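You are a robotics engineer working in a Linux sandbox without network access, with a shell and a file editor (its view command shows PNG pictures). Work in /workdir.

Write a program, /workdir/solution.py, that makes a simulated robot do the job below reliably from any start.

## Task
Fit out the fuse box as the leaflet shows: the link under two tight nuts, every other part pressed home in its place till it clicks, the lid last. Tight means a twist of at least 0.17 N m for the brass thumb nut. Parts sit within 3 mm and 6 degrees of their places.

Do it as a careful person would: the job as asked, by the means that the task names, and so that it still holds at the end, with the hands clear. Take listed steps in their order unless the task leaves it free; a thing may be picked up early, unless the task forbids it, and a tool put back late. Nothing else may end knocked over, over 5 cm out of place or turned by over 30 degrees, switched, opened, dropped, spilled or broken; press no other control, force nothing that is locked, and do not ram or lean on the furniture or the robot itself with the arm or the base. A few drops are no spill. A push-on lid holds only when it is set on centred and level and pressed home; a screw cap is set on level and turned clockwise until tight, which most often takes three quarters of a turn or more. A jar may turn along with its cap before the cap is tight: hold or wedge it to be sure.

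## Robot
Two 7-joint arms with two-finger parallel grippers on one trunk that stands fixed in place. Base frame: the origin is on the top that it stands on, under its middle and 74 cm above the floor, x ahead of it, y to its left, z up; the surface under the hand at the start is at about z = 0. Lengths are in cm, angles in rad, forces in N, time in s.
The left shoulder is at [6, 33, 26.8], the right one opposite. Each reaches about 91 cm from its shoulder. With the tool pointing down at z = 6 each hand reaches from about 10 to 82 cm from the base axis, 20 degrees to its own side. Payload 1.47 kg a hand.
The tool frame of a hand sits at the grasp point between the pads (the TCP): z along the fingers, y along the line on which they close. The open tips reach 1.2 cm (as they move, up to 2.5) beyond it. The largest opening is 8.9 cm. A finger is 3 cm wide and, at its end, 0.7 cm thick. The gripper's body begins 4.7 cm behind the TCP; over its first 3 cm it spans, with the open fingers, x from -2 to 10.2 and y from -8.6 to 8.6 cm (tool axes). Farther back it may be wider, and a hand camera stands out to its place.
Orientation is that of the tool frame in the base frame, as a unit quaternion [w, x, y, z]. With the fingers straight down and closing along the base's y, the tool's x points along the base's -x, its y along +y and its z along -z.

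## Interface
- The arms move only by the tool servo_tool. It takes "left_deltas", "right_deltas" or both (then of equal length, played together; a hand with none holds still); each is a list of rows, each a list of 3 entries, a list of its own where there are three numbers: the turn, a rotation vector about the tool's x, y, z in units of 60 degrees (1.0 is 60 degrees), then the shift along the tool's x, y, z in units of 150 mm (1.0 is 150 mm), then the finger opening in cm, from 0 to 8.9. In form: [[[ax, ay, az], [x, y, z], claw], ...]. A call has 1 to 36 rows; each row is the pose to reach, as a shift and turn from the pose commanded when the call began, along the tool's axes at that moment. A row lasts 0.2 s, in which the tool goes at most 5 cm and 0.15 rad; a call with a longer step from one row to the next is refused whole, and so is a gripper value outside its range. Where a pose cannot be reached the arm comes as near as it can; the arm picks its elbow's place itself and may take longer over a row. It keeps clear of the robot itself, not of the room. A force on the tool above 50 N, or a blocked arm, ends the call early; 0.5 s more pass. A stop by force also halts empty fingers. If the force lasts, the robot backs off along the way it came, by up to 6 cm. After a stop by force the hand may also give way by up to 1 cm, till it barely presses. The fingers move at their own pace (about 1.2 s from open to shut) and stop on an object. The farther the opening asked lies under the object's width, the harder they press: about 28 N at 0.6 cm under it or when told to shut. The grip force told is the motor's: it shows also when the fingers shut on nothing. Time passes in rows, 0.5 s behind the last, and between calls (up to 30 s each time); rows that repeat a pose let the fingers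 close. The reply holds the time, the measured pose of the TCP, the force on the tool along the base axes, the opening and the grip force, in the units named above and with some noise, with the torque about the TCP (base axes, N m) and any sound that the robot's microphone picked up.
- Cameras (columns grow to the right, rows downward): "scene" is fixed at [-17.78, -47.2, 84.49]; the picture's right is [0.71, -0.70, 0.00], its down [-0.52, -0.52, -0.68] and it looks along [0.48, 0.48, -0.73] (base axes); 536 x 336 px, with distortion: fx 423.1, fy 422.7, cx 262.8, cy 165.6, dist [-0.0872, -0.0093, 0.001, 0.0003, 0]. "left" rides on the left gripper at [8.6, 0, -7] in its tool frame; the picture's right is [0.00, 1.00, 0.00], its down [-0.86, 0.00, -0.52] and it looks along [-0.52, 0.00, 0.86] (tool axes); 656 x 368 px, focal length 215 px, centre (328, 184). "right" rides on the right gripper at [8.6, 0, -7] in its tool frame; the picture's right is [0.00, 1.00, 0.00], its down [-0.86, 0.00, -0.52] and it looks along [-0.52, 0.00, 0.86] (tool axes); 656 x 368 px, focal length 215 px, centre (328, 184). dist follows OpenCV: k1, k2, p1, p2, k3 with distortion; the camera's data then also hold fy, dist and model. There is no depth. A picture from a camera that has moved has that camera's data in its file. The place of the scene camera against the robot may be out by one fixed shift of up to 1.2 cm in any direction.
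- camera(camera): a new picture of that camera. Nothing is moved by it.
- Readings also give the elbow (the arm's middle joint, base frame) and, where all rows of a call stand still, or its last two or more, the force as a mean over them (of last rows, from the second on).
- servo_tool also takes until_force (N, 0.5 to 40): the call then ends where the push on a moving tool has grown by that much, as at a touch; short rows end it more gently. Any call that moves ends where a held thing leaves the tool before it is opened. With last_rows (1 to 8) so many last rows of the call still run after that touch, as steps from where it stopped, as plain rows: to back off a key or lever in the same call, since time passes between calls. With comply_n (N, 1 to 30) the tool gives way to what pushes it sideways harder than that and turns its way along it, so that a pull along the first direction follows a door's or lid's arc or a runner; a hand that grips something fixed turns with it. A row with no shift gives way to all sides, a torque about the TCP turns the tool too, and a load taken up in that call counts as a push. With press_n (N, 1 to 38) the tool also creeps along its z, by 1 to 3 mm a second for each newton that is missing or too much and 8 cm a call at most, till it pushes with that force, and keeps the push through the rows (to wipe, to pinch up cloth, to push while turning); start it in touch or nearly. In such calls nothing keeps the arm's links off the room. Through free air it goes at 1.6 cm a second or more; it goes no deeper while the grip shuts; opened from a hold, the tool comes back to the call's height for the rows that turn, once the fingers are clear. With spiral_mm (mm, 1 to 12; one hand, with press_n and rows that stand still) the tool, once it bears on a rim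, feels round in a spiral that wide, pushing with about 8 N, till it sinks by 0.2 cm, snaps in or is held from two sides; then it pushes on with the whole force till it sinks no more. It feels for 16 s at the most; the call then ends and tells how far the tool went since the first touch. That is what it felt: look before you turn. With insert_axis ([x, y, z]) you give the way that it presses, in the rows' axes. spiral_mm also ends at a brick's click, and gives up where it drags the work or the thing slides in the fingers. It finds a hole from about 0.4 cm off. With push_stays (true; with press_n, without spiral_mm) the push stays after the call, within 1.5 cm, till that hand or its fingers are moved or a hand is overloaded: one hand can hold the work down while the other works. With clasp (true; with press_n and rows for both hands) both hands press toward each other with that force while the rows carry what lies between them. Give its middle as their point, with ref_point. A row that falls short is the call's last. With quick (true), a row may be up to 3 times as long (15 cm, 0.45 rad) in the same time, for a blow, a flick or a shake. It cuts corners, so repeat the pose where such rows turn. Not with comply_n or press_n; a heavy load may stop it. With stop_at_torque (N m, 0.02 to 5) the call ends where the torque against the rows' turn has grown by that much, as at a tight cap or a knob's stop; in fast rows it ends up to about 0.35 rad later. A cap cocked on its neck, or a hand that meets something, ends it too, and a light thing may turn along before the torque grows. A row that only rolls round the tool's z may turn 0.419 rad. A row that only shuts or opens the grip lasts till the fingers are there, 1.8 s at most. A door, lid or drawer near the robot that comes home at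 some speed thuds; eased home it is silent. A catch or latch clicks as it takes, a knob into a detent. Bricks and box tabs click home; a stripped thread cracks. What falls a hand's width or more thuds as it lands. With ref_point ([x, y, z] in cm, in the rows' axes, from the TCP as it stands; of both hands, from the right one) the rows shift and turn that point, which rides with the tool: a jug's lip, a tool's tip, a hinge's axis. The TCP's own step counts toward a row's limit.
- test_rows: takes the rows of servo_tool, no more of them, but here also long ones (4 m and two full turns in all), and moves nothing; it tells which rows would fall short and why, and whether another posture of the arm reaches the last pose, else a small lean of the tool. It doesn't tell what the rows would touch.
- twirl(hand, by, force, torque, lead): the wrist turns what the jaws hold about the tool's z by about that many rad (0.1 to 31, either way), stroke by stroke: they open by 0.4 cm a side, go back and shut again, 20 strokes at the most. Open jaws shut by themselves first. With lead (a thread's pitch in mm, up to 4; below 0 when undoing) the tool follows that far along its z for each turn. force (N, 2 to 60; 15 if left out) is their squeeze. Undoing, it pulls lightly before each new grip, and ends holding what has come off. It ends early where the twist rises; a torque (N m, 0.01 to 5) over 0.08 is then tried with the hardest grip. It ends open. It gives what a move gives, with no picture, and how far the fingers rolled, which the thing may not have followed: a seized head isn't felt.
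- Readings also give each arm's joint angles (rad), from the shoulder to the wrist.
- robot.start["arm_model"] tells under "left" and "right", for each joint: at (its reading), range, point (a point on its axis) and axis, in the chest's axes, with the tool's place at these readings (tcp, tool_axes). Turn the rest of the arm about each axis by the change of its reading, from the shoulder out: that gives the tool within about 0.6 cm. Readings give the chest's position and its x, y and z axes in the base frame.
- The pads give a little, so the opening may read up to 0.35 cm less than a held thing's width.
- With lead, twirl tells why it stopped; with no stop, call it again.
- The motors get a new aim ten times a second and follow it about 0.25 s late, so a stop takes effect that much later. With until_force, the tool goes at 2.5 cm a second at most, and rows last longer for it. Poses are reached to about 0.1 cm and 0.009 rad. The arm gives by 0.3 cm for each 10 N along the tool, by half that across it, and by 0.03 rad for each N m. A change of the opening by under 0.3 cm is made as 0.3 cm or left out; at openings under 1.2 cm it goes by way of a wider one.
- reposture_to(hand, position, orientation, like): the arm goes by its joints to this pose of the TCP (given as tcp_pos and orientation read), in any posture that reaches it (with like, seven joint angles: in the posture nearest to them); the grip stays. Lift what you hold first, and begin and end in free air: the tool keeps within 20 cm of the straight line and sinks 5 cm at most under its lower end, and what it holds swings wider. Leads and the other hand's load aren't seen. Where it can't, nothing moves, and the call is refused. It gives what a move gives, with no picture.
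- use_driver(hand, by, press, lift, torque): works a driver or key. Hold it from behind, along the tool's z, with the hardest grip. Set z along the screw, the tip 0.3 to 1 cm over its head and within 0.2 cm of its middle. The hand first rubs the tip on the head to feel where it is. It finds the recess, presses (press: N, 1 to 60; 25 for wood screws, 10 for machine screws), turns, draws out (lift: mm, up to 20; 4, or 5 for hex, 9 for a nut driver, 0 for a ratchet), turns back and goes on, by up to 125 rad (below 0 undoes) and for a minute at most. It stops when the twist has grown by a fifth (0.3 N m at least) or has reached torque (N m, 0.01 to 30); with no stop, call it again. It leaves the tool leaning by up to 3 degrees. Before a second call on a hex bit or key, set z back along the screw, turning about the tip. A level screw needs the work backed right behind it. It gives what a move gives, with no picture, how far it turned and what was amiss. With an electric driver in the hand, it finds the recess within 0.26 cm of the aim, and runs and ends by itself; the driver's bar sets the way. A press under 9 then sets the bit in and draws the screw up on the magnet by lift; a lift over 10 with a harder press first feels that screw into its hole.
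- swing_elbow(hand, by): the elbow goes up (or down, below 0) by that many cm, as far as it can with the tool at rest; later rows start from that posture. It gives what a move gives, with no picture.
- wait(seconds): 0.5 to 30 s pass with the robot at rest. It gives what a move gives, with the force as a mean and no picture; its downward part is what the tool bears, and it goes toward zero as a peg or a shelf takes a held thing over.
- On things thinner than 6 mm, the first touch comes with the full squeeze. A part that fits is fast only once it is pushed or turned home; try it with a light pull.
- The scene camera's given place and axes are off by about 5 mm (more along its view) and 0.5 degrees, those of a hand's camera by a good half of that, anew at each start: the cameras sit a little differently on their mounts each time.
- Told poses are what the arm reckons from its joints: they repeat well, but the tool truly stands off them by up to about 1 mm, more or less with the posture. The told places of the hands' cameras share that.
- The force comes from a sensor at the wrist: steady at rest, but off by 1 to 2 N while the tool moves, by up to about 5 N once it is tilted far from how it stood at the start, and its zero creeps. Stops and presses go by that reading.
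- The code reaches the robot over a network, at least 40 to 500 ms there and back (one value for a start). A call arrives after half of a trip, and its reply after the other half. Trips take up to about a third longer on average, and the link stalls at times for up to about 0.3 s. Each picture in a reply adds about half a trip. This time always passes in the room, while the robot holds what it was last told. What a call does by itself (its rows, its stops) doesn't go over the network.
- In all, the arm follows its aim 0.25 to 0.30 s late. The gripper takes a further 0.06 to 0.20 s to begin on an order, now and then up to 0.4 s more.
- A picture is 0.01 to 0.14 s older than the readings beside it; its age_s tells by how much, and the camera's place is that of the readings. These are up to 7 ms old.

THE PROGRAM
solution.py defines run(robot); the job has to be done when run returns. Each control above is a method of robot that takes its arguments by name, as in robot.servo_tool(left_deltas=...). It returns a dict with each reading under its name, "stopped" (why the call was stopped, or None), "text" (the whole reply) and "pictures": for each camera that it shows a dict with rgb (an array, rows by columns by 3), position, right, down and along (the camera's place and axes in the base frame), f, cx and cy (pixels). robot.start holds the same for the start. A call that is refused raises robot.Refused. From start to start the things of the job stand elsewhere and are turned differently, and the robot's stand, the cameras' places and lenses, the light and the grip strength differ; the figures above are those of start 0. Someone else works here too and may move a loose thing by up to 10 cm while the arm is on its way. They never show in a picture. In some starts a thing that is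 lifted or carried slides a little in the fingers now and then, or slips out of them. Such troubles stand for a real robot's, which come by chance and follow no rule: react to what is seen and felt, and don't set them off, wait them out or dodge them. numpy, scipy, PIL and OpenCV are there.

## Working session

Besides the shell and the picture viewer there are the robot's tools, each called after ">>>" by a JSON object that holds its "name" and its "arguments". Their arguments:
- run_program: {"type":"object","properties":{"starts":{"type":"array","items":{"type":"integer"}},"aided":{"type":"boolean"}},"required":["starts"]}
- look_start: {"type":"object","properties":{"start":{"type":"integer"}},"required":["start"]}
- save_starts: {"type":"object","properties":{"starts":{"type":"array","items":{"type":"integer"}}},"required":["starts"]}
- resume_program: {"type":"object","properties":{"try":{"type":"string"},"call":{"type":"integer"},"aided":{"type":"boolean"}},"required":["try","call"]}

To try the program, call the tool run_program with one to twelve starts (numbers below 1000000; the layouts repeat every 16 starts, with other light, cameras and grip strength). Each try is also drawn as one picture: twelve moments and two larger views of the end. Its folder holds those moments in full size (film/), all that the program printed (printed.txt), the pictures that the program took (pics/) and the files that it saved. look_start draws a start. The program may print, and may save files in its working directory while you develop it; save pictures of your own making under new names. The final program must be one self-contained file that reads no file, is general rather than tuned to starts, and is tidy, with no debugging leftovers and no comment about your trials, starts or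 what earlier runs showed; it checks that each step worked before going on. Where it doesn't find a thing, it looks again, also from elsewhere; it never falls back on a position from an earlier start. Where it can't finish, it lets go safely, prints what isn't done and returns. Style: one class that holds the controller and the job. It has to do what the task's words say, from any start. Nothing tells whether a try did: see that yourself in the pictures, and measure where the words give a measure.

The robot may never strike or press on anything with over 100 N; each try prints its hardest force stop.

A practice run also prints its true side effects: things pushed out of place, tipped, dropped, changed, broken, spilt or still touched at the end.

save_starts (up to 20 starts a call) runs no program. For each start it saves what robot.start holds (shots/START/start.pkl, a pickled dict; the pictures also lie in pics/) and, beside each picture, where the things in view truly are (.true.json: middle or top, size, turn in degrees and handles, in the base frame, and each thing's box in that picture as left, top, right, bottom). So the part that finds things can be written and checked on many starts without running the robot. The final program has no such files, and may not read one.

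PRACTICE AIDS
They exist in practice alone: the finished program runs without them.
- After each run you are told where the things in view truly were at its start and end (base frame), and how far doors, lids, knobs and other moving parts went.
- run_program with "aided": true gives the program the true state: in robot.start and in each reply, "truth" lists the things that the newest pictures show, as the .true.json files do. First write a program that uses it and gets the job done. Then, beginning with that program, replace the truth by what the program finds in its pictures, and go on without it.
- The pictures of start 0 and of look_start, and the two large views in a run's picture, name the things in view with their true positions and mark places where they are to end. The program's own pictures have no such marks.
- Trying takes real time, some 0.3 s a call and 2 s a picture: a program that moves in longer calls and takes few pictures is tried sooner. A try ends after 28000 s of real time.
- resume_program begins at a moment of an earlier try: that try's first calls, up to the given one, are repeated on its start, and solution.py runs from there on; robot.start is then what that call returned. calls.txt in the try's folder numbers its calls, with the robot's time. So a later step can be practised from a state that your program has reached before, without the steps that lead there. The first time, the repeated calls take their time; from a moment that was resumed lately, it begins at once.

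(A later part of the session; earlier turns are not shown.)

```bash
cd /workdir && sed -n 520,560p src/g_work.py; cat src/f_look.py; cat dev/x_dev.py dev/x_run.py
```

```text
        for hand in HANDS * 3:
            if self.held[hand]:
                self.try_to(self.put_aside, hand)
        for hand in HANDS:
            if self.held[hand]:
                self.try_to(self.set_down, hand)
        for hand in HANDS * 2:
            self.try_to(self.park, hand)
        print("Not done: " + ", ".join(step.kind for step in self.todo) + "." if self.todo else "All is fitted.")

    def run(self):
        if any(self.try_to(self.survey) for _ in range(3)):
            self.save()
            self.work()
        self.finish()

    def work(self):
        """Go through the leaflet; a step that fails gets a second turn at the end of its group."""
        for group in LEAFLET_STEPS:
            for step in group * 2:
                if step in self.todo:
                    self.fit(step)
            if any(step in self.todo for step in group):
                return
    # ---- looking

    def view_from(self, hand, target, most_strain=3.0):
        """A picture from that tool pose, or None if the hand can't get there."""
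        angles = self.reach(hand, target)
        if angles is None or strain(angles) > most_strain:
            return None
        try:
            self.travel(hand, target)
        except NoWay:
            return None
        return self.picture(hand)

    def view_of(self, hand, spot, distance, yaws, slants=(25, 40)):
        """A picture of a spot from the first of these sides that the hand can see it from, or None."""
        screens = self.fixtures + ROBOT_SOLIDS + self.hand_model(OTHER[hand])
        screens = [solid for solid in screens if clearance(spot[None], [solid])[0] > 0]
        for most_strain, farther, slant, yaw in itertools.product((0.8, 3.0), (0, 7), slants, yaws):
            target = looking_at(spot, distance + farther, yaw, slant)
            if not hidden(spot[None], (target @ CAMERA)[:3, 3], screens)[0]:
                view = self.view_from(hand, target, most_strain)
                if view is not None:
                    return view
        return None

    def find_box(self):
        views = []
        for x, y, slant in ((34, 20, 18), (32, 34, 10), (30, 14, 30)):
            for hand in HANDS:
                view = self.view_from(hand, looking_at((x, y * SIDE[hand], 0), 38, 0, slant))
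                views += [view] if view else []
            self.box = locate_box(views) if views else None
            if self.box is not None:
                return views
        raise Setback("the fuse box isn't to be seen")

    def find_fixtures(self, views):
        """Place the box, the wall, the racks and the leaflet among the things to keep clear of."""
        self.fixtures, self.markings = moved(BOX_SOLIDS + [WALL], self.box), moved(BOX_MARKINGS, self.box)
        self.racks = []
        for model, usual in RACKS:
            frame = locate_fixture(model, self.box @ usual, views, self.scenery(), (7, 8))
            self.racks.append(SimpleNamespace(shape=model, pose=frame))
            solids = moved(model.solids, frame)
            self.fixtures += solids[:1]
            self.markings += solids[1:]
        model, usual = LEAFLET
        self.fixtures += moved([LEAFLET_STAND], locate_fixture(model, self.box @ usual, views, self.scenery(), (5, 15)))

    def calibrate(self):
        """Look at the box from all sides to learn its place and how each camera sits on its hand."""
        views = []
        for hand in HANDS:
            self.park(OTHER[hand])
            for yaw, slant, distance in ((0, 20, 27), (0, 25, 18), (90, 25, 18), (180, 25, 18), (270, 20, 19),
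                                         (180, 8, 22)):
                view = self.view_from(hand, self.box @ looking_at((0, 0, FLOOR), distance, yaw * SIDE[hand], slant))
                views += [view] if view else []
        for reach in (1.12, 0.48):
            sightings = [measure_slots(view, self.box, reach) for view in views]
            counts = [sum(len(slots) for view, (slots, _) in zip(views, sightings) if view.hand == hand) for hand in HANDS]
            if min(counts) < 30:
                raise Setback("too few of the box's slots are seen to calibrate the cameras")
            self.box, self.mount, self.bias, miss = solve_mounts(views, sightings, self.box)
        self.aim = dict.fromkeys(HANDS)
        if miss > 0.5:
            raise Setback("the pictures of the box don't agree")
        return views

    def overview(self, spots, distance=30, yaws=(0, 180, 90, 270)):
        """Pictures from above some spots on the table."""
        views = []
        for hand in sorted(HANDS, key=self.is_parked):
            mine = [spot for spot in spots if nearest_hand(spot) == hand]
            if mine:
                self.park(OTHER[hand])
            views += [self.view_of(hand, np.array([x, y, 1.0]), distance, yaws[::1 if x > 20 else -1], (15, 30))
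                      for x, y in mine]
        return [view for view in views if view]

    def table_spots(self, offset=0.0):
        x, y = self.box[:2, 3]
        return [(spot_x, y + side + offset) for side in (-38, -13, 13, 38) for spot_x in (x + 14, x - 6, 12)]

    def missing(self):
        """The kinds still to be fitted whose places aren't known."""
        kinds = [step.kind for step in self.todo if step not in self.threaded]
        for thing in self.loose + [held for held in self.held.values() if held]:
            if thing.kind in kinds:
                kinds.remove(thing.kind)
        return kinds

    def spot_things(self, views, spot=None, reach=0.0):
        """Add what the views show of the missing things, all over the table or within reach of a spot."""
        x, y = self.box[:2, 3]
        grid = (level_grid(shift((x + 33) / 2, y), (x + 39) / 2, 55, 0.4) if spot is None
                else level_grid(shift(*spot[:2]), reach, reach, 0.4))
        if self.missing() and len(views) > 1:
            found = detect(views, self.scenery(), self.racks, self.missing(), grid, self.mistakes + self.loose + self.seated)
            self.note("spotted", [(thing.kind, thing.middle.round(1).tolist(), round(thing.merit, 2)) for thing in found] if len(found) < 4 else len(found), "missing", len(self.missing()) - len(found))
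            self.loose += found

    def survey(self):
        """Get to know the bench: the box, the cameras, the fixtures and the loose things."""
        views = self.find_box()
        self.find_fixtures(views)
        views = self.calibrate()[::2] + self.overview(self.table_spots())
        self.find_fixtures(views)
        self.spot_things(views)
        self.note("survey", self.box[:3, 3], "missing", self.missing())
        return True

    def search(self, kind, attempt):
        """Look for what is missing: first about where it was last, then all over and from other sides."""
        spot, self.last_seen = self.last_seen, None
        if spot is not None and self.missing():
            x, y = spot[:2]
            self.spot_things(self.overview([(x + dx, y + dy) for dx, dy in ((0, -7), (-5, 7), (5, 7))], 27), spot, 26)
        if self.missing():
            yaws = (0, 180, 90, 270) if attempt % 2 else (90, 270, 0, 180)
            self.spot_things(self.overview(self.table_spots(6 * (attempt % 3 - 1)), 26, yaws))
        if not any(thing.kind == kind for thing in self.loose):
            self.mistakes = []
            raise Setback(f"no {kind} is to be seen")

    def review(self, target, views):
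        """Fit a thing and its neighbours anew to close views; gives the thing as it is now."""
        for thing in [other for other in self.loose if other is not target and other.kind != "lid"
                      and np.linalg.norm(other.middle - target.middle) < 7]:
            if all(sees(view, thing.middle + 0.5 * Z, self.scenery(thing)) for view in views):
                fresh = examine(thing.kind, views, self.scenery(thing), thing.middle, reach=0.6, guesses=[thing.pose])
                if fresh.merit > 0.13:
                    self.loose[self.loose.index(thing)] = fresh
        self.loose.remove(target)
        kinds = [kind for kind in PALE if any(step.kind == kind for step in self.todo)] if target.kind in PALE else [target.kind]
        fresh = max((examine(kind, views, self.scenery(), target.middle, guesses=[target.pose] * (kind == target.kind))
                     for kind in kinds), key=lambda thing: thing.merit)
        latest = np.prod(Fitter(fresh.shape, views[-1:], self.scenery(), fresh.middle).merits(fresh.pose))
        self.note("review", target.kind, fresh.kind, fresh.merit, latest, fresh.middle, fresh.pose[2, :3])
        if fresh.merit < 0.12 or latest < 0.08:
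            self.last_seen = target.middle
            self.mistakes.append(target)
            raise Setback(f"the {target.kind} isn't where it was seen")
        if fresh.kind != target.kind:
            self.loose = [thing for thing in self.loose if thing.kind != fresh.kind] + [fresh]
            raise Setback(f"what looked like the {target.kind} is the {fresh.kind}")
        if fresh.kind == "nut" and abs(fresh.pose[2, 2]) > 0.7 and shows_collar(views, fresh.pose):
            fresh.pose = fresh.pose @ NUT_OVER
        fresh.reviewed = True
        self.loose.append(fresh)
        self.spot_things(views, fresh.middle, 7)
        return fresh

    def inspect(self, thing):
        """Take a close look at a thing from two sides."""
        hand = nearest_hand(thing.middle)
        self.park(OTHER[hand])
        views = [self.view_of(hand, thing.middle, 17 + thing.shape.size.max() / 2, yaws)
                 for yaws in ((90, 45, 135, 0), (270, 225, 315, 180))]
        thing.reviewed = True
        if all(views):
            self.review(thing, views)

    def side_view(self, hand):
        """A picture by the other hand of what a hand holds, taken across the sight of its own camera, or None."""
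        tool, model = self.tool(hand), self.held[hand].shape
        spot = place(tool @ self.held[hand].pose, (0, 0, model.size[2] - 0.4)) - min(2.5, model.size[0] / 2) * tool[:3, 0]
        yaws = sorted(heading(tool) + np.array([90, -90, 125, -125, 160, -160, 60, -60]),
                      key=lambda yaw: -np.cos(np.radians(yaw - 70 * SIDE[hand])))
        return self.view_of(OTHER[hand], spot, 18 + model.size.max() / 2, yaws, (60, 68, 50))

    def measure_held(self, hand, side_view):
        """Learn from a hand's own camera and a side view how its part sits between the pads."""
        held, tool = self.held[hand], self.tool(hand)
        views = [self.picture(hand), side_view]
        for view in views:
            view.open[:] = 1
        frame = tool @ held.pose
        known = self.scenery() + [solid for each in HANDS for solid in self.hand_model(each)[:8]]
        fitter = Fitter(held.shape, views, known, place(frame, held.shape.middle))
        along, across, down = tool[:3, :3].T
        may_roll = held.shape.round and held.use == "pass"
        shifts = [np.r_[way, 0, 0, 0] for way in (0.2 * along, 0.04 * across, 0.2 * down)]
        turns = [np.r_[0, 0, 0, way] for way in [0.07 * across] + [0.12 * frame[:3, 2]] * may_roll]
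        freedom = np.array(shifts + turns)
        found = max((fitter.refine(frame, freedom * scale, 3) for scale in (0.5, 1, 2, 2)), key=first)[1]
        if held.use == "pass":
            rolls = range(-84, 85, 12) if may_roll else held.shape.rolls
            found = max((fitter.refine(found @ turn(Z, roll), freedom * 0.4) for roll in rolls), key=first)[1]
        change = inverse(tool @ shift(*held.middle)) @ found @ inverse(held.pose) @ shift(*held.middle)
        self.note("held", held.kind, fitter.score(found), fitter.score(frame), fitter.merits(found), change[:3, 3], np.degrees(rotation_vector(change)), self.robot.near(shift(*place(found, held.shape.middle)), tool, place(found, held.shape.middle)))
        self.dump("held", hand, held, views, known, tool)
        if np.prod(fitter.merits(found)) > 0.1:
            held.pose = inverse(tool) @ found

    def note(self, *items):
        import numpy as np
        np.set_printoptions(precision=2,suppress=True,linewidth=200)
        f=lambda x: f'{x:.2f}' if isinstance(x,float) else str(np.array(x)) if isinstance(x,tuple) and x and isinstance(x[0],float) else str(x)
        print(f'[{self.robot.count} t{self.readings.get("time",0):.0f}]',*map(f,items),file=self.log,flush=True)

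    def dump(self, name, *items):
        import pickle
        def slim(x):
            if isinstance(x,list): return [slim(y) for y in x]
            if isinstance(x,Thing): return (x.kind,x.pose)
            if hasattr(x,'rgb'): return {k:v for k,v in vars(x).items() if k not in('tone','open','maps')}|{'white':self.white[x.hand]}
            return x
        pickle.dump(slim(list(items)),open(f'{name}_{self.robot.count:04d}.pkl','wb'))

    def save(self):
        import pickle
        d={k:v for k,v in vars(self).items() if k not in('robot','log','readings','picture','threaded')}
        for k in('loose','seated','mistakes'): d[k]=[(t.kind,t.pose,t.merit) for t in d[k]]
        d['held']={h:t and (t.kind,t.pose,t.width,t.use) for h,t in d['held'].items()}
        allsteps=[s for g in LEAFLET_STEPS for s in g]; d['todo']=[i for i,s in enumerate(allsteps) if any(s is t for t in d['todo'])]
        pickle.dump(d,open(f'state_{self.robot.count:04d}.pkl','wb'))

    def load(self,path):
        import pickle
        d=pickle.load(open(path,'rb')); allsteps=[s for g in LEAFLET_STEPS for s in g]
        for k in('loose','seated','mistakes'): d[k]=[Thing(*t) for t in d[k]]
        d['held']={h:t and Held(*t) for h,t in d['held'].items()}; d['todo']=[allsteps[i] for i in d['todo']]
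        vars(self).update(d)


class Counting:
    def __init__(s,robot,count=0):
        s.r=robot; s.Refused=robot.Refused; s.start=robot.start; s.count=count; s.truth=[]; s.cf=open('calls.pkl','wb')
    def near(s,T,tool=None,p=None):
        t=min(s.truth,key=lambda t:np.linalg.norm(np.array(t['centre'])-T[:3,3]),default=None)
        if tool is not None: return t and ('err',((p-t['centre'])@tool[:3,:3]).round(2).tolist(),t['tilt'])
        return t and (t['name'],t['centre'],t['yaw'],t['tilt'])
    def __getattr__(s,n):
        def f(**k):
            try: r=getattr(s.r,n)(**k)
            except s.Refused as e:
                s.job.note('REFUSED',n,str(e)[:200],k.get('hand'),k.get('position')); raise
            s.count+=1
            import pickle; pickle.dump((s.count,n,k,{a:b for a,b in r.items() if a not in('pictures','truth')},dict(s.job.aim),dict(s.job.bias)),s.cf); s.cf.flush()
            if 'truth' in r and n=='camera': s.truth=r['truth']
            if r.get('stopped') and not('as was asked' in r['stopped'] or 'amount asked' in r['stopped']): s.job.note('STOPPED',n,r['stopped'])
            return r
        return f


def dev_job(robot,state=None):
    import pickle
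    R=Counting(robot,int(state[-8:-4]) if state else 0)
    if state: R.start={**pickle.load(open('/workdir/shots/0/start.pkl','rb')),**robot.start}
    j=FuseBoxJob(R); j.log=open('log.txt','w'); R.job=j
    plain=j.picture; vf=open('views.pkl','wb')
    def picture(hand):
        v=plain(hand); v.n=R.count
        pickle.dump({k:x for k,x in vars(v).items() if k not in('tone','open','maps','rgb')}|{'white':j.white[hand],'truth':R.truth},vf); vf.flush()
        return v
    j.picture=picture
    if state: j.load(state)
    return j


def run(robot):
    dev_job(robot).run()
```

```bash
cd /workdir && cat src/a_geom.py src/b_models.py
```

```text
"""Fit out the fuse box with two arms.

Loose parts lie on their sides. One hand picks a part up by its edges and hands it to the
other, which takes it by its top and presses it into its socket. Everything is found by fitting
solid models to pictures of the hand cameras, which are calibrated on the box at the start.

Lengths are in cm. A pose is a 4 x 4 matrix. A part's own frame has its origin in the middle of
its top, z toward its pins and x along its socket's slots.
"""
import contextlib
import functools
import itertools
from types import SimpleNamespace

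import cv2
import numpy as np
from scipy.optimize import least_squares
from scipy.spatial.transform import Rotation

HANDS = ("left", "right")
SIDE = {"left": 1.0, "right": -1.0}
OTHER = {"left": "right", "right": "left"}
X, Y, Z = np.eye(3)
WIDE = 8.9


# ---------------------------------------------------------------------------------- poses

def pose(rotation=None, position=None):
    result = np.eye(4)
    if rotation is not None:
        result[:3, :3] = rotation
    if position is not None:
        result[:3, 3] = position
    return result


def shift(x=0.0, y=0.0, z=0.0):
    return pose(position=(x, y, z))


def turn(axis, degrees):
    return pose(cv2.Rodrigues(np.asarray(axis, float) * np.radians(degrees))[0])


def nudge(change):
    """The pose made of a shift and a rotation vector."""
    return pose(cv2.Rodrigues(np.array(change[3:6], float))[0], change[:3])


def inverse(frame):
    return pose(frame[:3, :3].T, -frame[:3, :3].T @ frame[:3, 3])


def place(frame, points):
    return np.asarray(points, float) @ frame[:3, :3].T + frame[:3, 3]


def unit(vector):
    vector = np.asarray(vector, float)
    return vector / np.maximum(np.linalg.norm(vector, axis=-1, keepdims=True), 1e-9)


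def axes(z_axis, x_hint, position=None):
    """The pose with this z whose x is as near to the hint as it can be."""
    z_axis = unit(z_axis)
    y_axis = unit(np.cross(z_axis, x_hint))
    return pose(np.column_stack([np.cross(y_axis, z_axis), y_axis, z_axis]), position)


def rotation_vector(frame):
    return Rotation.from_matrix(frame[:3, :3]).as_rotvec()


def gap(first, second):
    """Distance and angle (degrees) between two poses."""
    cosine = (np.trace(first[:3, :3].T @ second[:3, :3]) - 1) / 2
    return np.linalg.norm(first[:3, 3] - second[:3, 3]), np.degrees(np.arccos(np.clip(cosine, -1, 1)))


def within(first, second, distance, degrees):
    return max(np.divide(gap(first, second), (distance, degrees))) < 1


def line(start, end, step):
    """Poses at even steps on the straight way from one pose to another, as many as one call takes at most."""
    change = inverse(start) @ end
    change = np.r_[change[:3, 3], rotation_vector(change)]
    count = min(34, int(max(np.linalg.norm(change[:3]) / step, np.linalg.norm(change[3:]) / 0.13)) + 1)
    return [start @ nudge(change * i / count) for i in range(1, count + 1)]


DOWN = turn(Y, 180)
CAMERA = shift(8.6, 0, -7) @ axes((-0.518, 0, 0.855), Y)


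def upright(position, yaw=0.0, pitch=0.0):
    """A tool pose with the fingers down; pitch swings them forward, away from the camera."""
    return shift(*position) @ turn(Z, yaw) @ turn(Y, -pitch) @ DOWN


def heading(tool):
    """The yaw with which upright gives a pose like this one."""
    return np.degrees(np.arctan2(-tool[0, 1], tool[1, 1]))


def looking_at(target, distance, yaw, slant):
    """The tool pose whose camera sees the target from that far, slanted from straight above."""
    tool = upright(target, yaw, slant - 31.2)
    return shift(*(-tool[:3, :3] @ (CAMERA[:3, 3] + distance * CAMERA[:3, 2]))) @ tool


# --------------------------------------------------------------------------------- solids

def prism(outline, z_range, material=None, smooth=False):
    """A convex solid along z over a counterclockwise outline."""
    outline = np.asarray(outline, float)
    sides = np.roll(outline, -1, axis=0) - outline
    normals = unit(np.column_stack([sides[:, 1], -sides[:, 0], np.zeros(len(sides))]))
    offsets = np.r_[(normals[:, :2] * outline).sum(1), -z_range[0], z_range[1]]
    corners = np.vstack([np.column_stack([outline, np.full(len(outline), z)]) for z in z_range])
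    return SimpleNamespace(normals=np.vstack([normals, -Z, Z]), offsets=offsets, corners=corners,
                           material=material, smooth=smooth)


def block(x_range, y_range, z_range, material=None):
    (x0, x1), (y0, y1) = sorted(x_range), sorted(y_range)
    return prism([(x0, y0), (x1, y0), (x1, y1), (x0, y1)], sorted(z_range), material)


def slab(width, depth, z_range, material=None, x=0.0, y=0.0):
    return block((x - width / 2, x + width / 2), (y - depth / 2, y + depth / 2), z_range, material)


def rod(radius, z_range, material=None, x=0.0, y=0.0, sides=16):
    angles = np.arange(sides) * 2 * np.pi / sides
    outline = np.column_stack([x + radius * np.cos(angles), y + radius * np.sin(angles)])
    return prism(outline, z_range, material, smooth=True)


def moved(solids, frame):
    result = []
    for solid in solids:
        normals = solid.normals @ frame[:3, :3].T
        result.append(SimpleNamespace(
            normals=normals, offsets=solid.offsets + normals @ frame[:3, 3],
            corners=place(frame, solid.corners), material=solid.material, smooth=solid.smooth))
    return result


def clearance(points, solids):
    """For each point, a lower bound of its distance to the solids (below 0 inside one)."""
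    result = np.full(len(points), 99.0)
    for solid in solids:
        result = np.minimum(result, (points @ solid.normals.T - solid.offsets).max(1))
    return result


def hidden(points, eye, solids):
    """Whether an opaque solid lies between the eye and each point."""
    rays = points - eye
    limit = 1 - 0.03 / np.linalg.norm(rays, axis=1)
    result = np.zeros(len(points), bool)
    for solid in (solid for solid in solids if solid.material != "clear"):
        rate = rays @ solid.normals.T
        rate[np.abs(rate) < 1e-9] = 1e-9
        cut = (solid.offsets - solid.normals @ eye) / rate
        enter = np.where(rate < 0, cut, 0).max(1)
        leave = np.where(rate > 0, cut, np.inf).min(1)
        result |= (enter < leave) & (enter < limit)
    return result


def spaced(start, end, step):
    """The middles of equal pieces of a line, and the length of one piece."""
    length = np.linalg.norm(end - start)
    count = max(1, round(length / step))
    return start + (end - start) * ((np.arange(count) + 0.5) / count)[:, None], length / count


def face_samples(solid, step):
    """Rows of point, normal and area that cover a prism."""
    count = len(solid.corners) // 2
    low, high = solid.corners[:count], solid.corners[count:]
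    rows = []
    for i in range(count):
        spots, width = spaced(low[i], low[(i + 1) % count], step)
        rises, height = spaced(np.zeros(3), high[i] - low[i], step)
        rows += [[*(p + rise), *solid.normals[i], width * height] for p in spots for rise in rises]
    least, size = low.min(0), np.ptp(low, axis=0)
    spots, width = spaced(least, least + X * size[0], step)
    across, depth = spaced(np.zeros(3), Y * size[1], step)
    for point in (p + offset for p in spots for offset in across):
        if (solid.normals[:count] @ point < solid.offsets[:count]).all():
            rows.append([*point, *-Z, width * depth])
            rows.append([*(point + high[0] - low[0]), *Z, width * depth])
    return np.array(rows)


def edge_samples(solid, step):
    """Rows of point, direction, both faces' normals, length and sharpness along a prism's edges."""
    count = len(solid.corners) // 2
    low, high = solid.corners[:count], solid.corners[count:]
    rows = []
    for i in range(count):
        j = (i + 1) % count
        for start, end, other, sharp in ((low[i], low[j], -Z, True), (high[i], high[j], Z, True),
                                         (low[j], high[j], solid.normals[j], not solid.smooth)):
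            spots, length = spaced(start, end, step)
            rows += [[*p, *unit(end - start), *solid.normals[i], *other, length, sharp] for p in spots]
    return np.array(rows)


def shape(solids, step=0.4, **properties):
    """A model of a thing: its solids, with samples of their outer faces and edges."""
    faces, edges, materials = [], [], []
    for solid in solids:
        others = [other for other in solids if other is not solid]
        rows = face_samples(solid, step)
        faces.append(rows[clearance(rows[:, :3], others) > 0.01])
        rows = edge_samples(solid, step)
        alike = [other for other in others if other.material == solid.material]
        edges.append(rows[(clearance(rows[:, :3], alike) > 0.02) & (clearance(rows[:, :3], others) > -0.005)])
        materials += [solid.material] * len(faces[-1])
    corners = np.vstack([solid.corners for solid in solids])
    low, high = corners.min(0), corners.max(0)
    return SimpleNamespace(solids=solids, faces=np.vstack(faces), edges=np.vstack(edges), materials=materials,
                           corners=corners, middle=(low + high) / 2, size=high - low,
                           hull=block(*zip(low, high)), **properties)


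# ------------------------------------------------------------------------------ the robot

def tip_reach(opening):
    """How far the fingertips reach beyond the TCP; they swing on links."""
    return np.sqrt(5.5 ** 2 - (opening / 2 - 0.9) ** 2) - 3.0


def finger_solids(opening):
    inner, tip = opening / 2, tip_reach(opening)
    pieces = ((1.5, 0.0, 0.7, 0.0, 5.2), (0.65, 0.7, 1.3, 0.9, 4.2), (1.5, 0.4, 1.9, 3.9, 6.0),
              (1.0, 1.2, 3.5, 5.0, 8.0))
    return [block((-half, half), (side * (inner + y0), side * (inner + y1)), (tip - z0, tip - z1), "black")
            for side in (-1, 1) for half, y0, y1, z0, z1 in pieces]


def hand_solids(opening):
    return finger_solids(opening) + [slab(4.0, 7.0, (-7.7, -4.7)), slab(7.0, 11.0, (-15.0, -7.7)),
                                     slab(3.6, 3.6, (-10.2, -6.2), x=9.3)]


@functools.cache
def hand_spheres(opening):
    """Rows of centre and radius that cover a hand, finely at the fingertips."""
    inner, tip = opening / 2, tip_reach(opening)
    rows = []
    for side in (-1, 1):
        rows += [(x, side * (inner + y), tip - z, 0.0) for x in np.linspace(-1.5, 1.5, 7) for y in (0, 0.35, 0.7)
                 for z in (0, 0.45, 0.9, 1.5, 2.2, 3.0)]
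        rows += [(x, side * (inner + 1.3), tip - z, 0.0) for x in (-0.65, 0, 0.65) for z in (0.9, 1.5, 2.2, 3.0)]
        rows += [(x, side * (inner + 1.1), tip - 4.6, 0.8) for x in (-0.8, 0.8)]
        rows += [(0, side * (inner + 2.6), tip - 6.1, 1.1), (0, side * (inner / 2 + 5), -6.8, 1.8),
                 (0, side * 1.5, -6.7, 2.1), (0, side * 2.0, -10.5, 3.9), (0, side * 5.0, -16.5, 2.0)]
    rows += [(9.2, 0, -8.0, 2.4), (6.5, 0, -10.8, 1.3), (-5.2, 0, -10.5, 2.4),
             (0, 0, -15, 4.3), (0, 0, -20, 4.5), (0, 0, -25, 5.0)]
    return np.array(rows)


def body_spheres(opening):
    """The spheres of a hand without its fingertips."""
    spheres = hand_spheres(round(opening, 1))
    return spheres[spheres[:, 3] > 0]


def arm_chain(model, chest):
    """An arm's joints in the base frame."""
    low, high = np.array(model["range"]).T
    joint_axes = unit(model["axis"])
    return SimpleNamespace(
        at=np.array(model["at"]), low=low + 0.08, high=high - 0.08, axes=joint_axes,
        points=np.array(model["point"]) + chest, cross=np.cross(np.eye(3), joint_axes[:, None]),
        tool=axes(model["tool_axes"][2], model["tool_axes"][0], np.array(model["tcp"]) + chest))


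def forward(chain, angles):
    """The tool's pose, and each joint's point and axis."""
    change = (angles - chain.at)[:, None, None]
    turns = np.eye(3) + np.sin(change) * chain.cross + (1 - np.cos(change)) * chain.cross @ chain.cross
    rotation, position = np.eye(3), np.zeros(3)
    points, joint_axes = np.empty((7, 3)), np.empty((7, 3))
    for i in range(7):
        points[i], joint_axes[i] = rotation @ chain.points[i] + position, rotation @ chain.axes[i]
        rotation = rotation @ turns[i]
        position = points[i] - rotation @ chain.points[i]
    return pose(rotation, position) @ chain.tool, points, joint_axes


def converge(chain, target, angles, low, high):
    """Damped least squares toward the target with the elbow kept up; the angles and what is left."""
    for _ in range(40):
        tool, points, joint_axes = forward(chain, angles)
        error = np.r_[(target[:3, 3] - tool[:3, 3]) / 30, rotation_vector(target @ inverse(tool))]
        jacobian = np.vstack([np.cross(joint_axes, tool[:3, 3] - points).T / 30, joint_axes.T])
        free = np.ones(7)
        for _ in range(2):
            active = jacobian * free
            solver = active.T @ np.linalg.inv(active @ active.T + 3e-4 * np.eye(6))
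            wish = -0.5 * angles * (np.arange(7) == 2) * free
            step = solver @ (error - active @ wish) + wish
            free = free * ~(((angles >= high) & (step > 0)) | ((angles <= low) & (step < 0)))
        angles = np.clip(angles + step * min(1.0, 0.5 / max(np.abs(step).max(), 1e-9)), low, high)
        if np.abs(step).max() < 3e-3:
            break
    return angles, np.linalg.norm(error)


def posture(chain, side, target):
    """Joint angles with the elbow up that reach the target, or None."""
    wrist = place(target, (0, 0, -22)) - chain.points[0]
    angles = np.array([-side * np.arctan2(wrist[1], wrist[0]), 0.0, 0.0, 1.9, 0.0, 1.2, 0.0])
    roll = forward(chain, angles)[0][:3, :3].T @ target[:3, 0]
    angles[6] = side * -np.arctan2(roll[1], roll[0])
    endless = np.r_[np.zeros(6), 9.0]
    angles, _ = converge(chain, target, angles, chain.low - endless, chain.high + endless)
    angles[6] = (angles[6] + np.pi) % (2 * np.pi) - np.pi
    margin = np.r_[np.zeros(6), 0.1]
    angles, error = converge(chain, target, angles, chain.low + margin, chain.high - margin)
    return angles if error < 4e-3 else None


def strain(angles):
    """How cramped a posture is: 0 unless the arm leans far back, folds up or twists its elbow aside."""
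    return np.maximum(0, [-0.8 - angles[1], angles[3] - 2.95, abs(angles[2]) - 0.3]) @ (4, 10, 2)


def arm_spheres(chain, angles):
    """Spheres over the upper arm, and spheres over the forearm and wrist."""
    _, points, _ = forward(chain, angles)
    upper = [(*(points[1] + share * (points[3] - points[1])), 7.5) for share in (0, 0.33, 0.66, 1)]
    fore = [(*(points[3] + share * (points[4] - points[3])), 7.0) for share in (0.25, 0.5, 0.75, 1)]
    return np.array(upper), np.array(fore)


def sphere_gap(first, second):
    distances = np.linalg.norm(first[:, None, :3] - second[None, :, :3], axis=2)
    return (distances - first[:, None, 3] - second[None, :, 3]).min()


def carried(frame, spheres):
    return np.column_stack([place(frame, spheres[:, :3]), spheres[:, 3]])


def room_left(spheres, solids):
    """The least distance of the spheres from the solids."""
    return (clearance(spheres[:, :3], solids) - spheres[:, 3]).min()


ROBOT_SOLIDS = [rod(5.2, (0, 11)), slab(14.0, 5.0, (7, 12), x=-1.5), slab(14.0, 5.0, (10, 80), x=-5.0)] + [
    solid for y in (-33, 33)
    for solid in (rod(6.6, (0, 1.5), x=6, y=y), rod(5.0, (0, 18), x=6, y=y), slab(8, 6, (0, 6), x=-1, y=y))]
KEEP_OUT = ROBOT_SOLIDS + [rod(7.0, (3.1, 18), x=7.5, y=y) for y in (-33, 33)]


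# ------------------------------------------------------------------- the box and its parts

FLOOR = 3.53
FUSE_SOCKETS = [(x, 8.8 - 2.4 * i) for x in (0.3, -4.5) for i in range(6)]
RELAY_SOCKETS = [(4.7, 8.0 - 4.0 * i) for i in range(5)]
STUDS = [(0.42, -7.38), (-4.58, -7.38)]
SLOTS = np.array([(x, y, FLOOR, 1.3) for x, y in FUSE_SOCKETS]
                 + [(x, y + side, FLOOR, 1.1) for x, y in RELAY_SOCKETS for side in (-0.8, 0.8)])
BOX_SOLIDS = [slab(18.0, 24.9, (0, 0.8), "plate"), slab(14.8, 21.1, (0, 2.45), "black"),
              slab(13.8, 20.0, (0, 3.5), "black"), block((-6.3, 6.5), (-4.1, 9.8), (0, 4.1), "black"),
              block((2.9, 6.5), (-9.8, 9.8), (0, 4.1), "black")] + [
    solid for x, y in STUDS for solid in (rod(0.85, (0, 4.6), "black", x, y), rod(0.3, (0, 6.15), "gold", x, y))]
BOX_MARKINGS = ([slab(2 * half + 0.3, 0.7, (3.4, FLOOR), None, x, y) for x, y, _, half in SLOTS]
                + [slab(1.3, 7.0, (0.7, 0.82), None, x=-8.2)]
                + [rod(0.45, (0.7, 0.9), None, x, y) for x in (-8.1, 8.1) for y in (-11.5, 11.5)])
TABLE = block((-50, 150), (-150, 150), (-5, 0))
WALL = block((39.5, 60), (-150, 150), (0, 150))

# Hue (degrees), saturation and brightness against the lit table, each with its spread.
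COLOURS = {
    "table": (240, 110, 0.02, 0.035, 0.85, 0.26),
    "white": (240, 110, 0.03, 0.035, 0.95, 0.32),
    "silver": (240, 110, 0.04, 0.05, 0.98, 0.42),
    "black": (240, 110, 0.08, 0.10, 0.25, 0.38),
    "grey": (218, 12, 0.11, 0.04, 0.50, 0.18),
    "clear": (227, 15, 0.055, 0.025, 0.95, 0.18),
    "cream": (48, 8, 0.12, 0.05, 0.92, 0.26),
    "plate": (24, 8, 0.28, 0.12, 0.39, 0.30),
    "gold": (45, 3, 0.50, 0.13, 0.88, 0.42),
    "copper": (21, 3, 0.45, 0.08, 0.85, 0.32),
    "brown": (20, 4, 0.45, 0.13, 0.48, 0.28),
    "purple": (266, 6, 0.49, 0.10, 0.70, 0.28),
    "red": (2, 3, 0.71, 0.12, 0.68, 0.30),
    "orange": (25, 3, 0.80, 0.11, 0.85, 0.22),
    "yellow": (48, 3, 0.82, 0.10, 0.92, 0.20),
    "green": (139, 6, 0.58, 0.11, 0.58, 0.22),
    "blue": (221, 5, 0.70, 0.11, 0.76, 0.22),
}


def part(solids, marks, grip, depth, rolls=(0,), step=0.4):
    """A part whose first solid is its body; set in, it is held along the axis grip, that deep from its top."""
    return shape(solids, step, marks=marks, grip=grip, depth=depth, rolls=rolls, round=solids[0].smooth)


def blades(start, material):
    return [slab(0.8, 0.1, (start, start + 1.24), material, x=x) for x in (-0.8, 0.8)]


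def pins(start):
    return [slab(0.64, 0.1, (start, start + 1.12), "gold", x, y) for x in (-0.65, 0.65) for y in (-0.8, 0.8)]


SHAPES = {
    **{f"{colour} fuse": part([slab(2.84, 0.86, (0, 2.14), colour)] + blades(2.14, "silver"), (colour,), Y, 0.9)
       for colour in ("red", "orange", "yellow", "green", "blue")},
    **{f"{colour} relay": part([slab(2.75, 2.75, (0, 2.55), colour)] + pins(2.55), (colour, "gold"), X, 1.1, (0, 90))
       for colour in ("brown", "white", "black", "purple")},
    "flasher": part([rod(1.4, (0, 2.45), "silver"), rod(1.42, (2.45, 2.85), "black")] + pins(2.85),
                    ("silver", "gold"), X, 1.2, (0, 45, 90, 135)),
    "puller": part([slab(1.5, 0.8, (0, 2.13), "white"), slab(2.85, 0.9, (2.13, 2.83), "white")] + blades(2.83, "white"),
                   ("white",), Y, 1.3),
    "link": part([slab(2.1, 1.7, (0, 1.38), "red"), slab(4.0, 1.35, (1.38, 1.58), "copper")]
                 + [rod(0.96, (1.37, 1.59), "copper", x) for x in (-2.5, 2.5)]
                 + [rod(0.35, (1.35, 1.61), None, x) for x in (-2.5, 2.5)], ("copper",), Y, 1.2),
    "nut": part([rod(1.12, (0, 1.12), "gold"), rod(0.66, (1.11, 1.5), "gold"), rod(0.3, (-0.01, 1.51))],
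                ("gold",), Y, 0.9, step=0.25),
    "lid": part([slab(1.44, 5.9, (0, 1.7), "grey"), slab(14.25, 20.6, (1.7, 6.6), "clear")], ("grey",), X, 1.45, step=0.6),
}
PALE = ("white relay", "flasher", "puller")
STANDING = ("link", "nut", "lid")


class Step:
    """A part's place: its kind, and its pose in the box's frame when its body rests at that height."""

    def __init__(self, kind, x, y, base):
        model = SHAPES[kind]
        length = model.size[2] if kind in STANDING else max(
            solid.corners[:, 2].max() for solid in model.solids if np.ptp(solid.corners[:, 1]) > 0.5)
        self.kind, self.seat = kind, shift(x, y, base + length) @ DOWN


def row(kinds, sockets):
    return [Step(kind, *socket, 3.62) for kind, socket in zip(kinds, sockets) if kind]


# The leaflet's steps in their order; each row of sockets runs from left to right.
LEAFLET_STEPS = [
    [Step("link", *np.mean(STUDS, axis=0), 4.6)],
    [Step("nut", *stud, 4.9) for stud in STUDS],
    row(("brown relay", "white relay", "flasher", "black relay", "purple relay"), RELAY_SOCKETS),
    row(("red fuse", "yellow fuse", "green fuse", "blue fuse", "orange fuse", "puller"), FUSE_SOCKETS[:6]),
    row(("green fuse", "orange fuse", None, "yellow fuse", "red fuse", "blue fuse"), FUSE_SOCKETS[6:]),
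    [Step("lid", 0.0, 0.0, 2.45)],
]


def rack_shape(width, depth, places, sides, length, kinds):
    """A rack with the places at which parts of some kinds may stand in its slots."""
    return shape([slab(width, depth, (0, 1.65), "cream")]
                 + [slab(length, 0.3, (-0.01, 1.0), None, x, y + side) for x, y in places for side in sides],
                 0.7, places=places, kinds=kinds)


# What stands about the box: each shape with its usual pose in the box's frame.
RACKS = [(rack_shape(10.0, 16.8, list(itertools.product((-2.5, 2.5), np.arange(-7, 7.1, 2.8))), (0,), 2.6,
                     ("fuse", "puller")), shift(-4.1, -27.0, 1.65) @ DOWN),
         (rack_shape(4.4, 23.0, [(0, 4.6 * i) for i in range(-2, 3)], (-0.8, 0.8), 2.2, ("relay", "flasher")),
          shift(8.9, -28.5, 1.65) @ DOWN)]
LEAFLET = (shape([slab(18.0, 42.2, (0, 0.05), "white", x=-9.5), slab(6.9, 9.6, (-0.02, 0.04), "black", -5.0, -13.4)], 1.0),
           shift(18.6, 0, 0) @ turn(Y, -59.5) @ DOWN)
LEAFLET_STAND = block((-32, 0), (-21.4, 21.4), (-0.1, 14))
```

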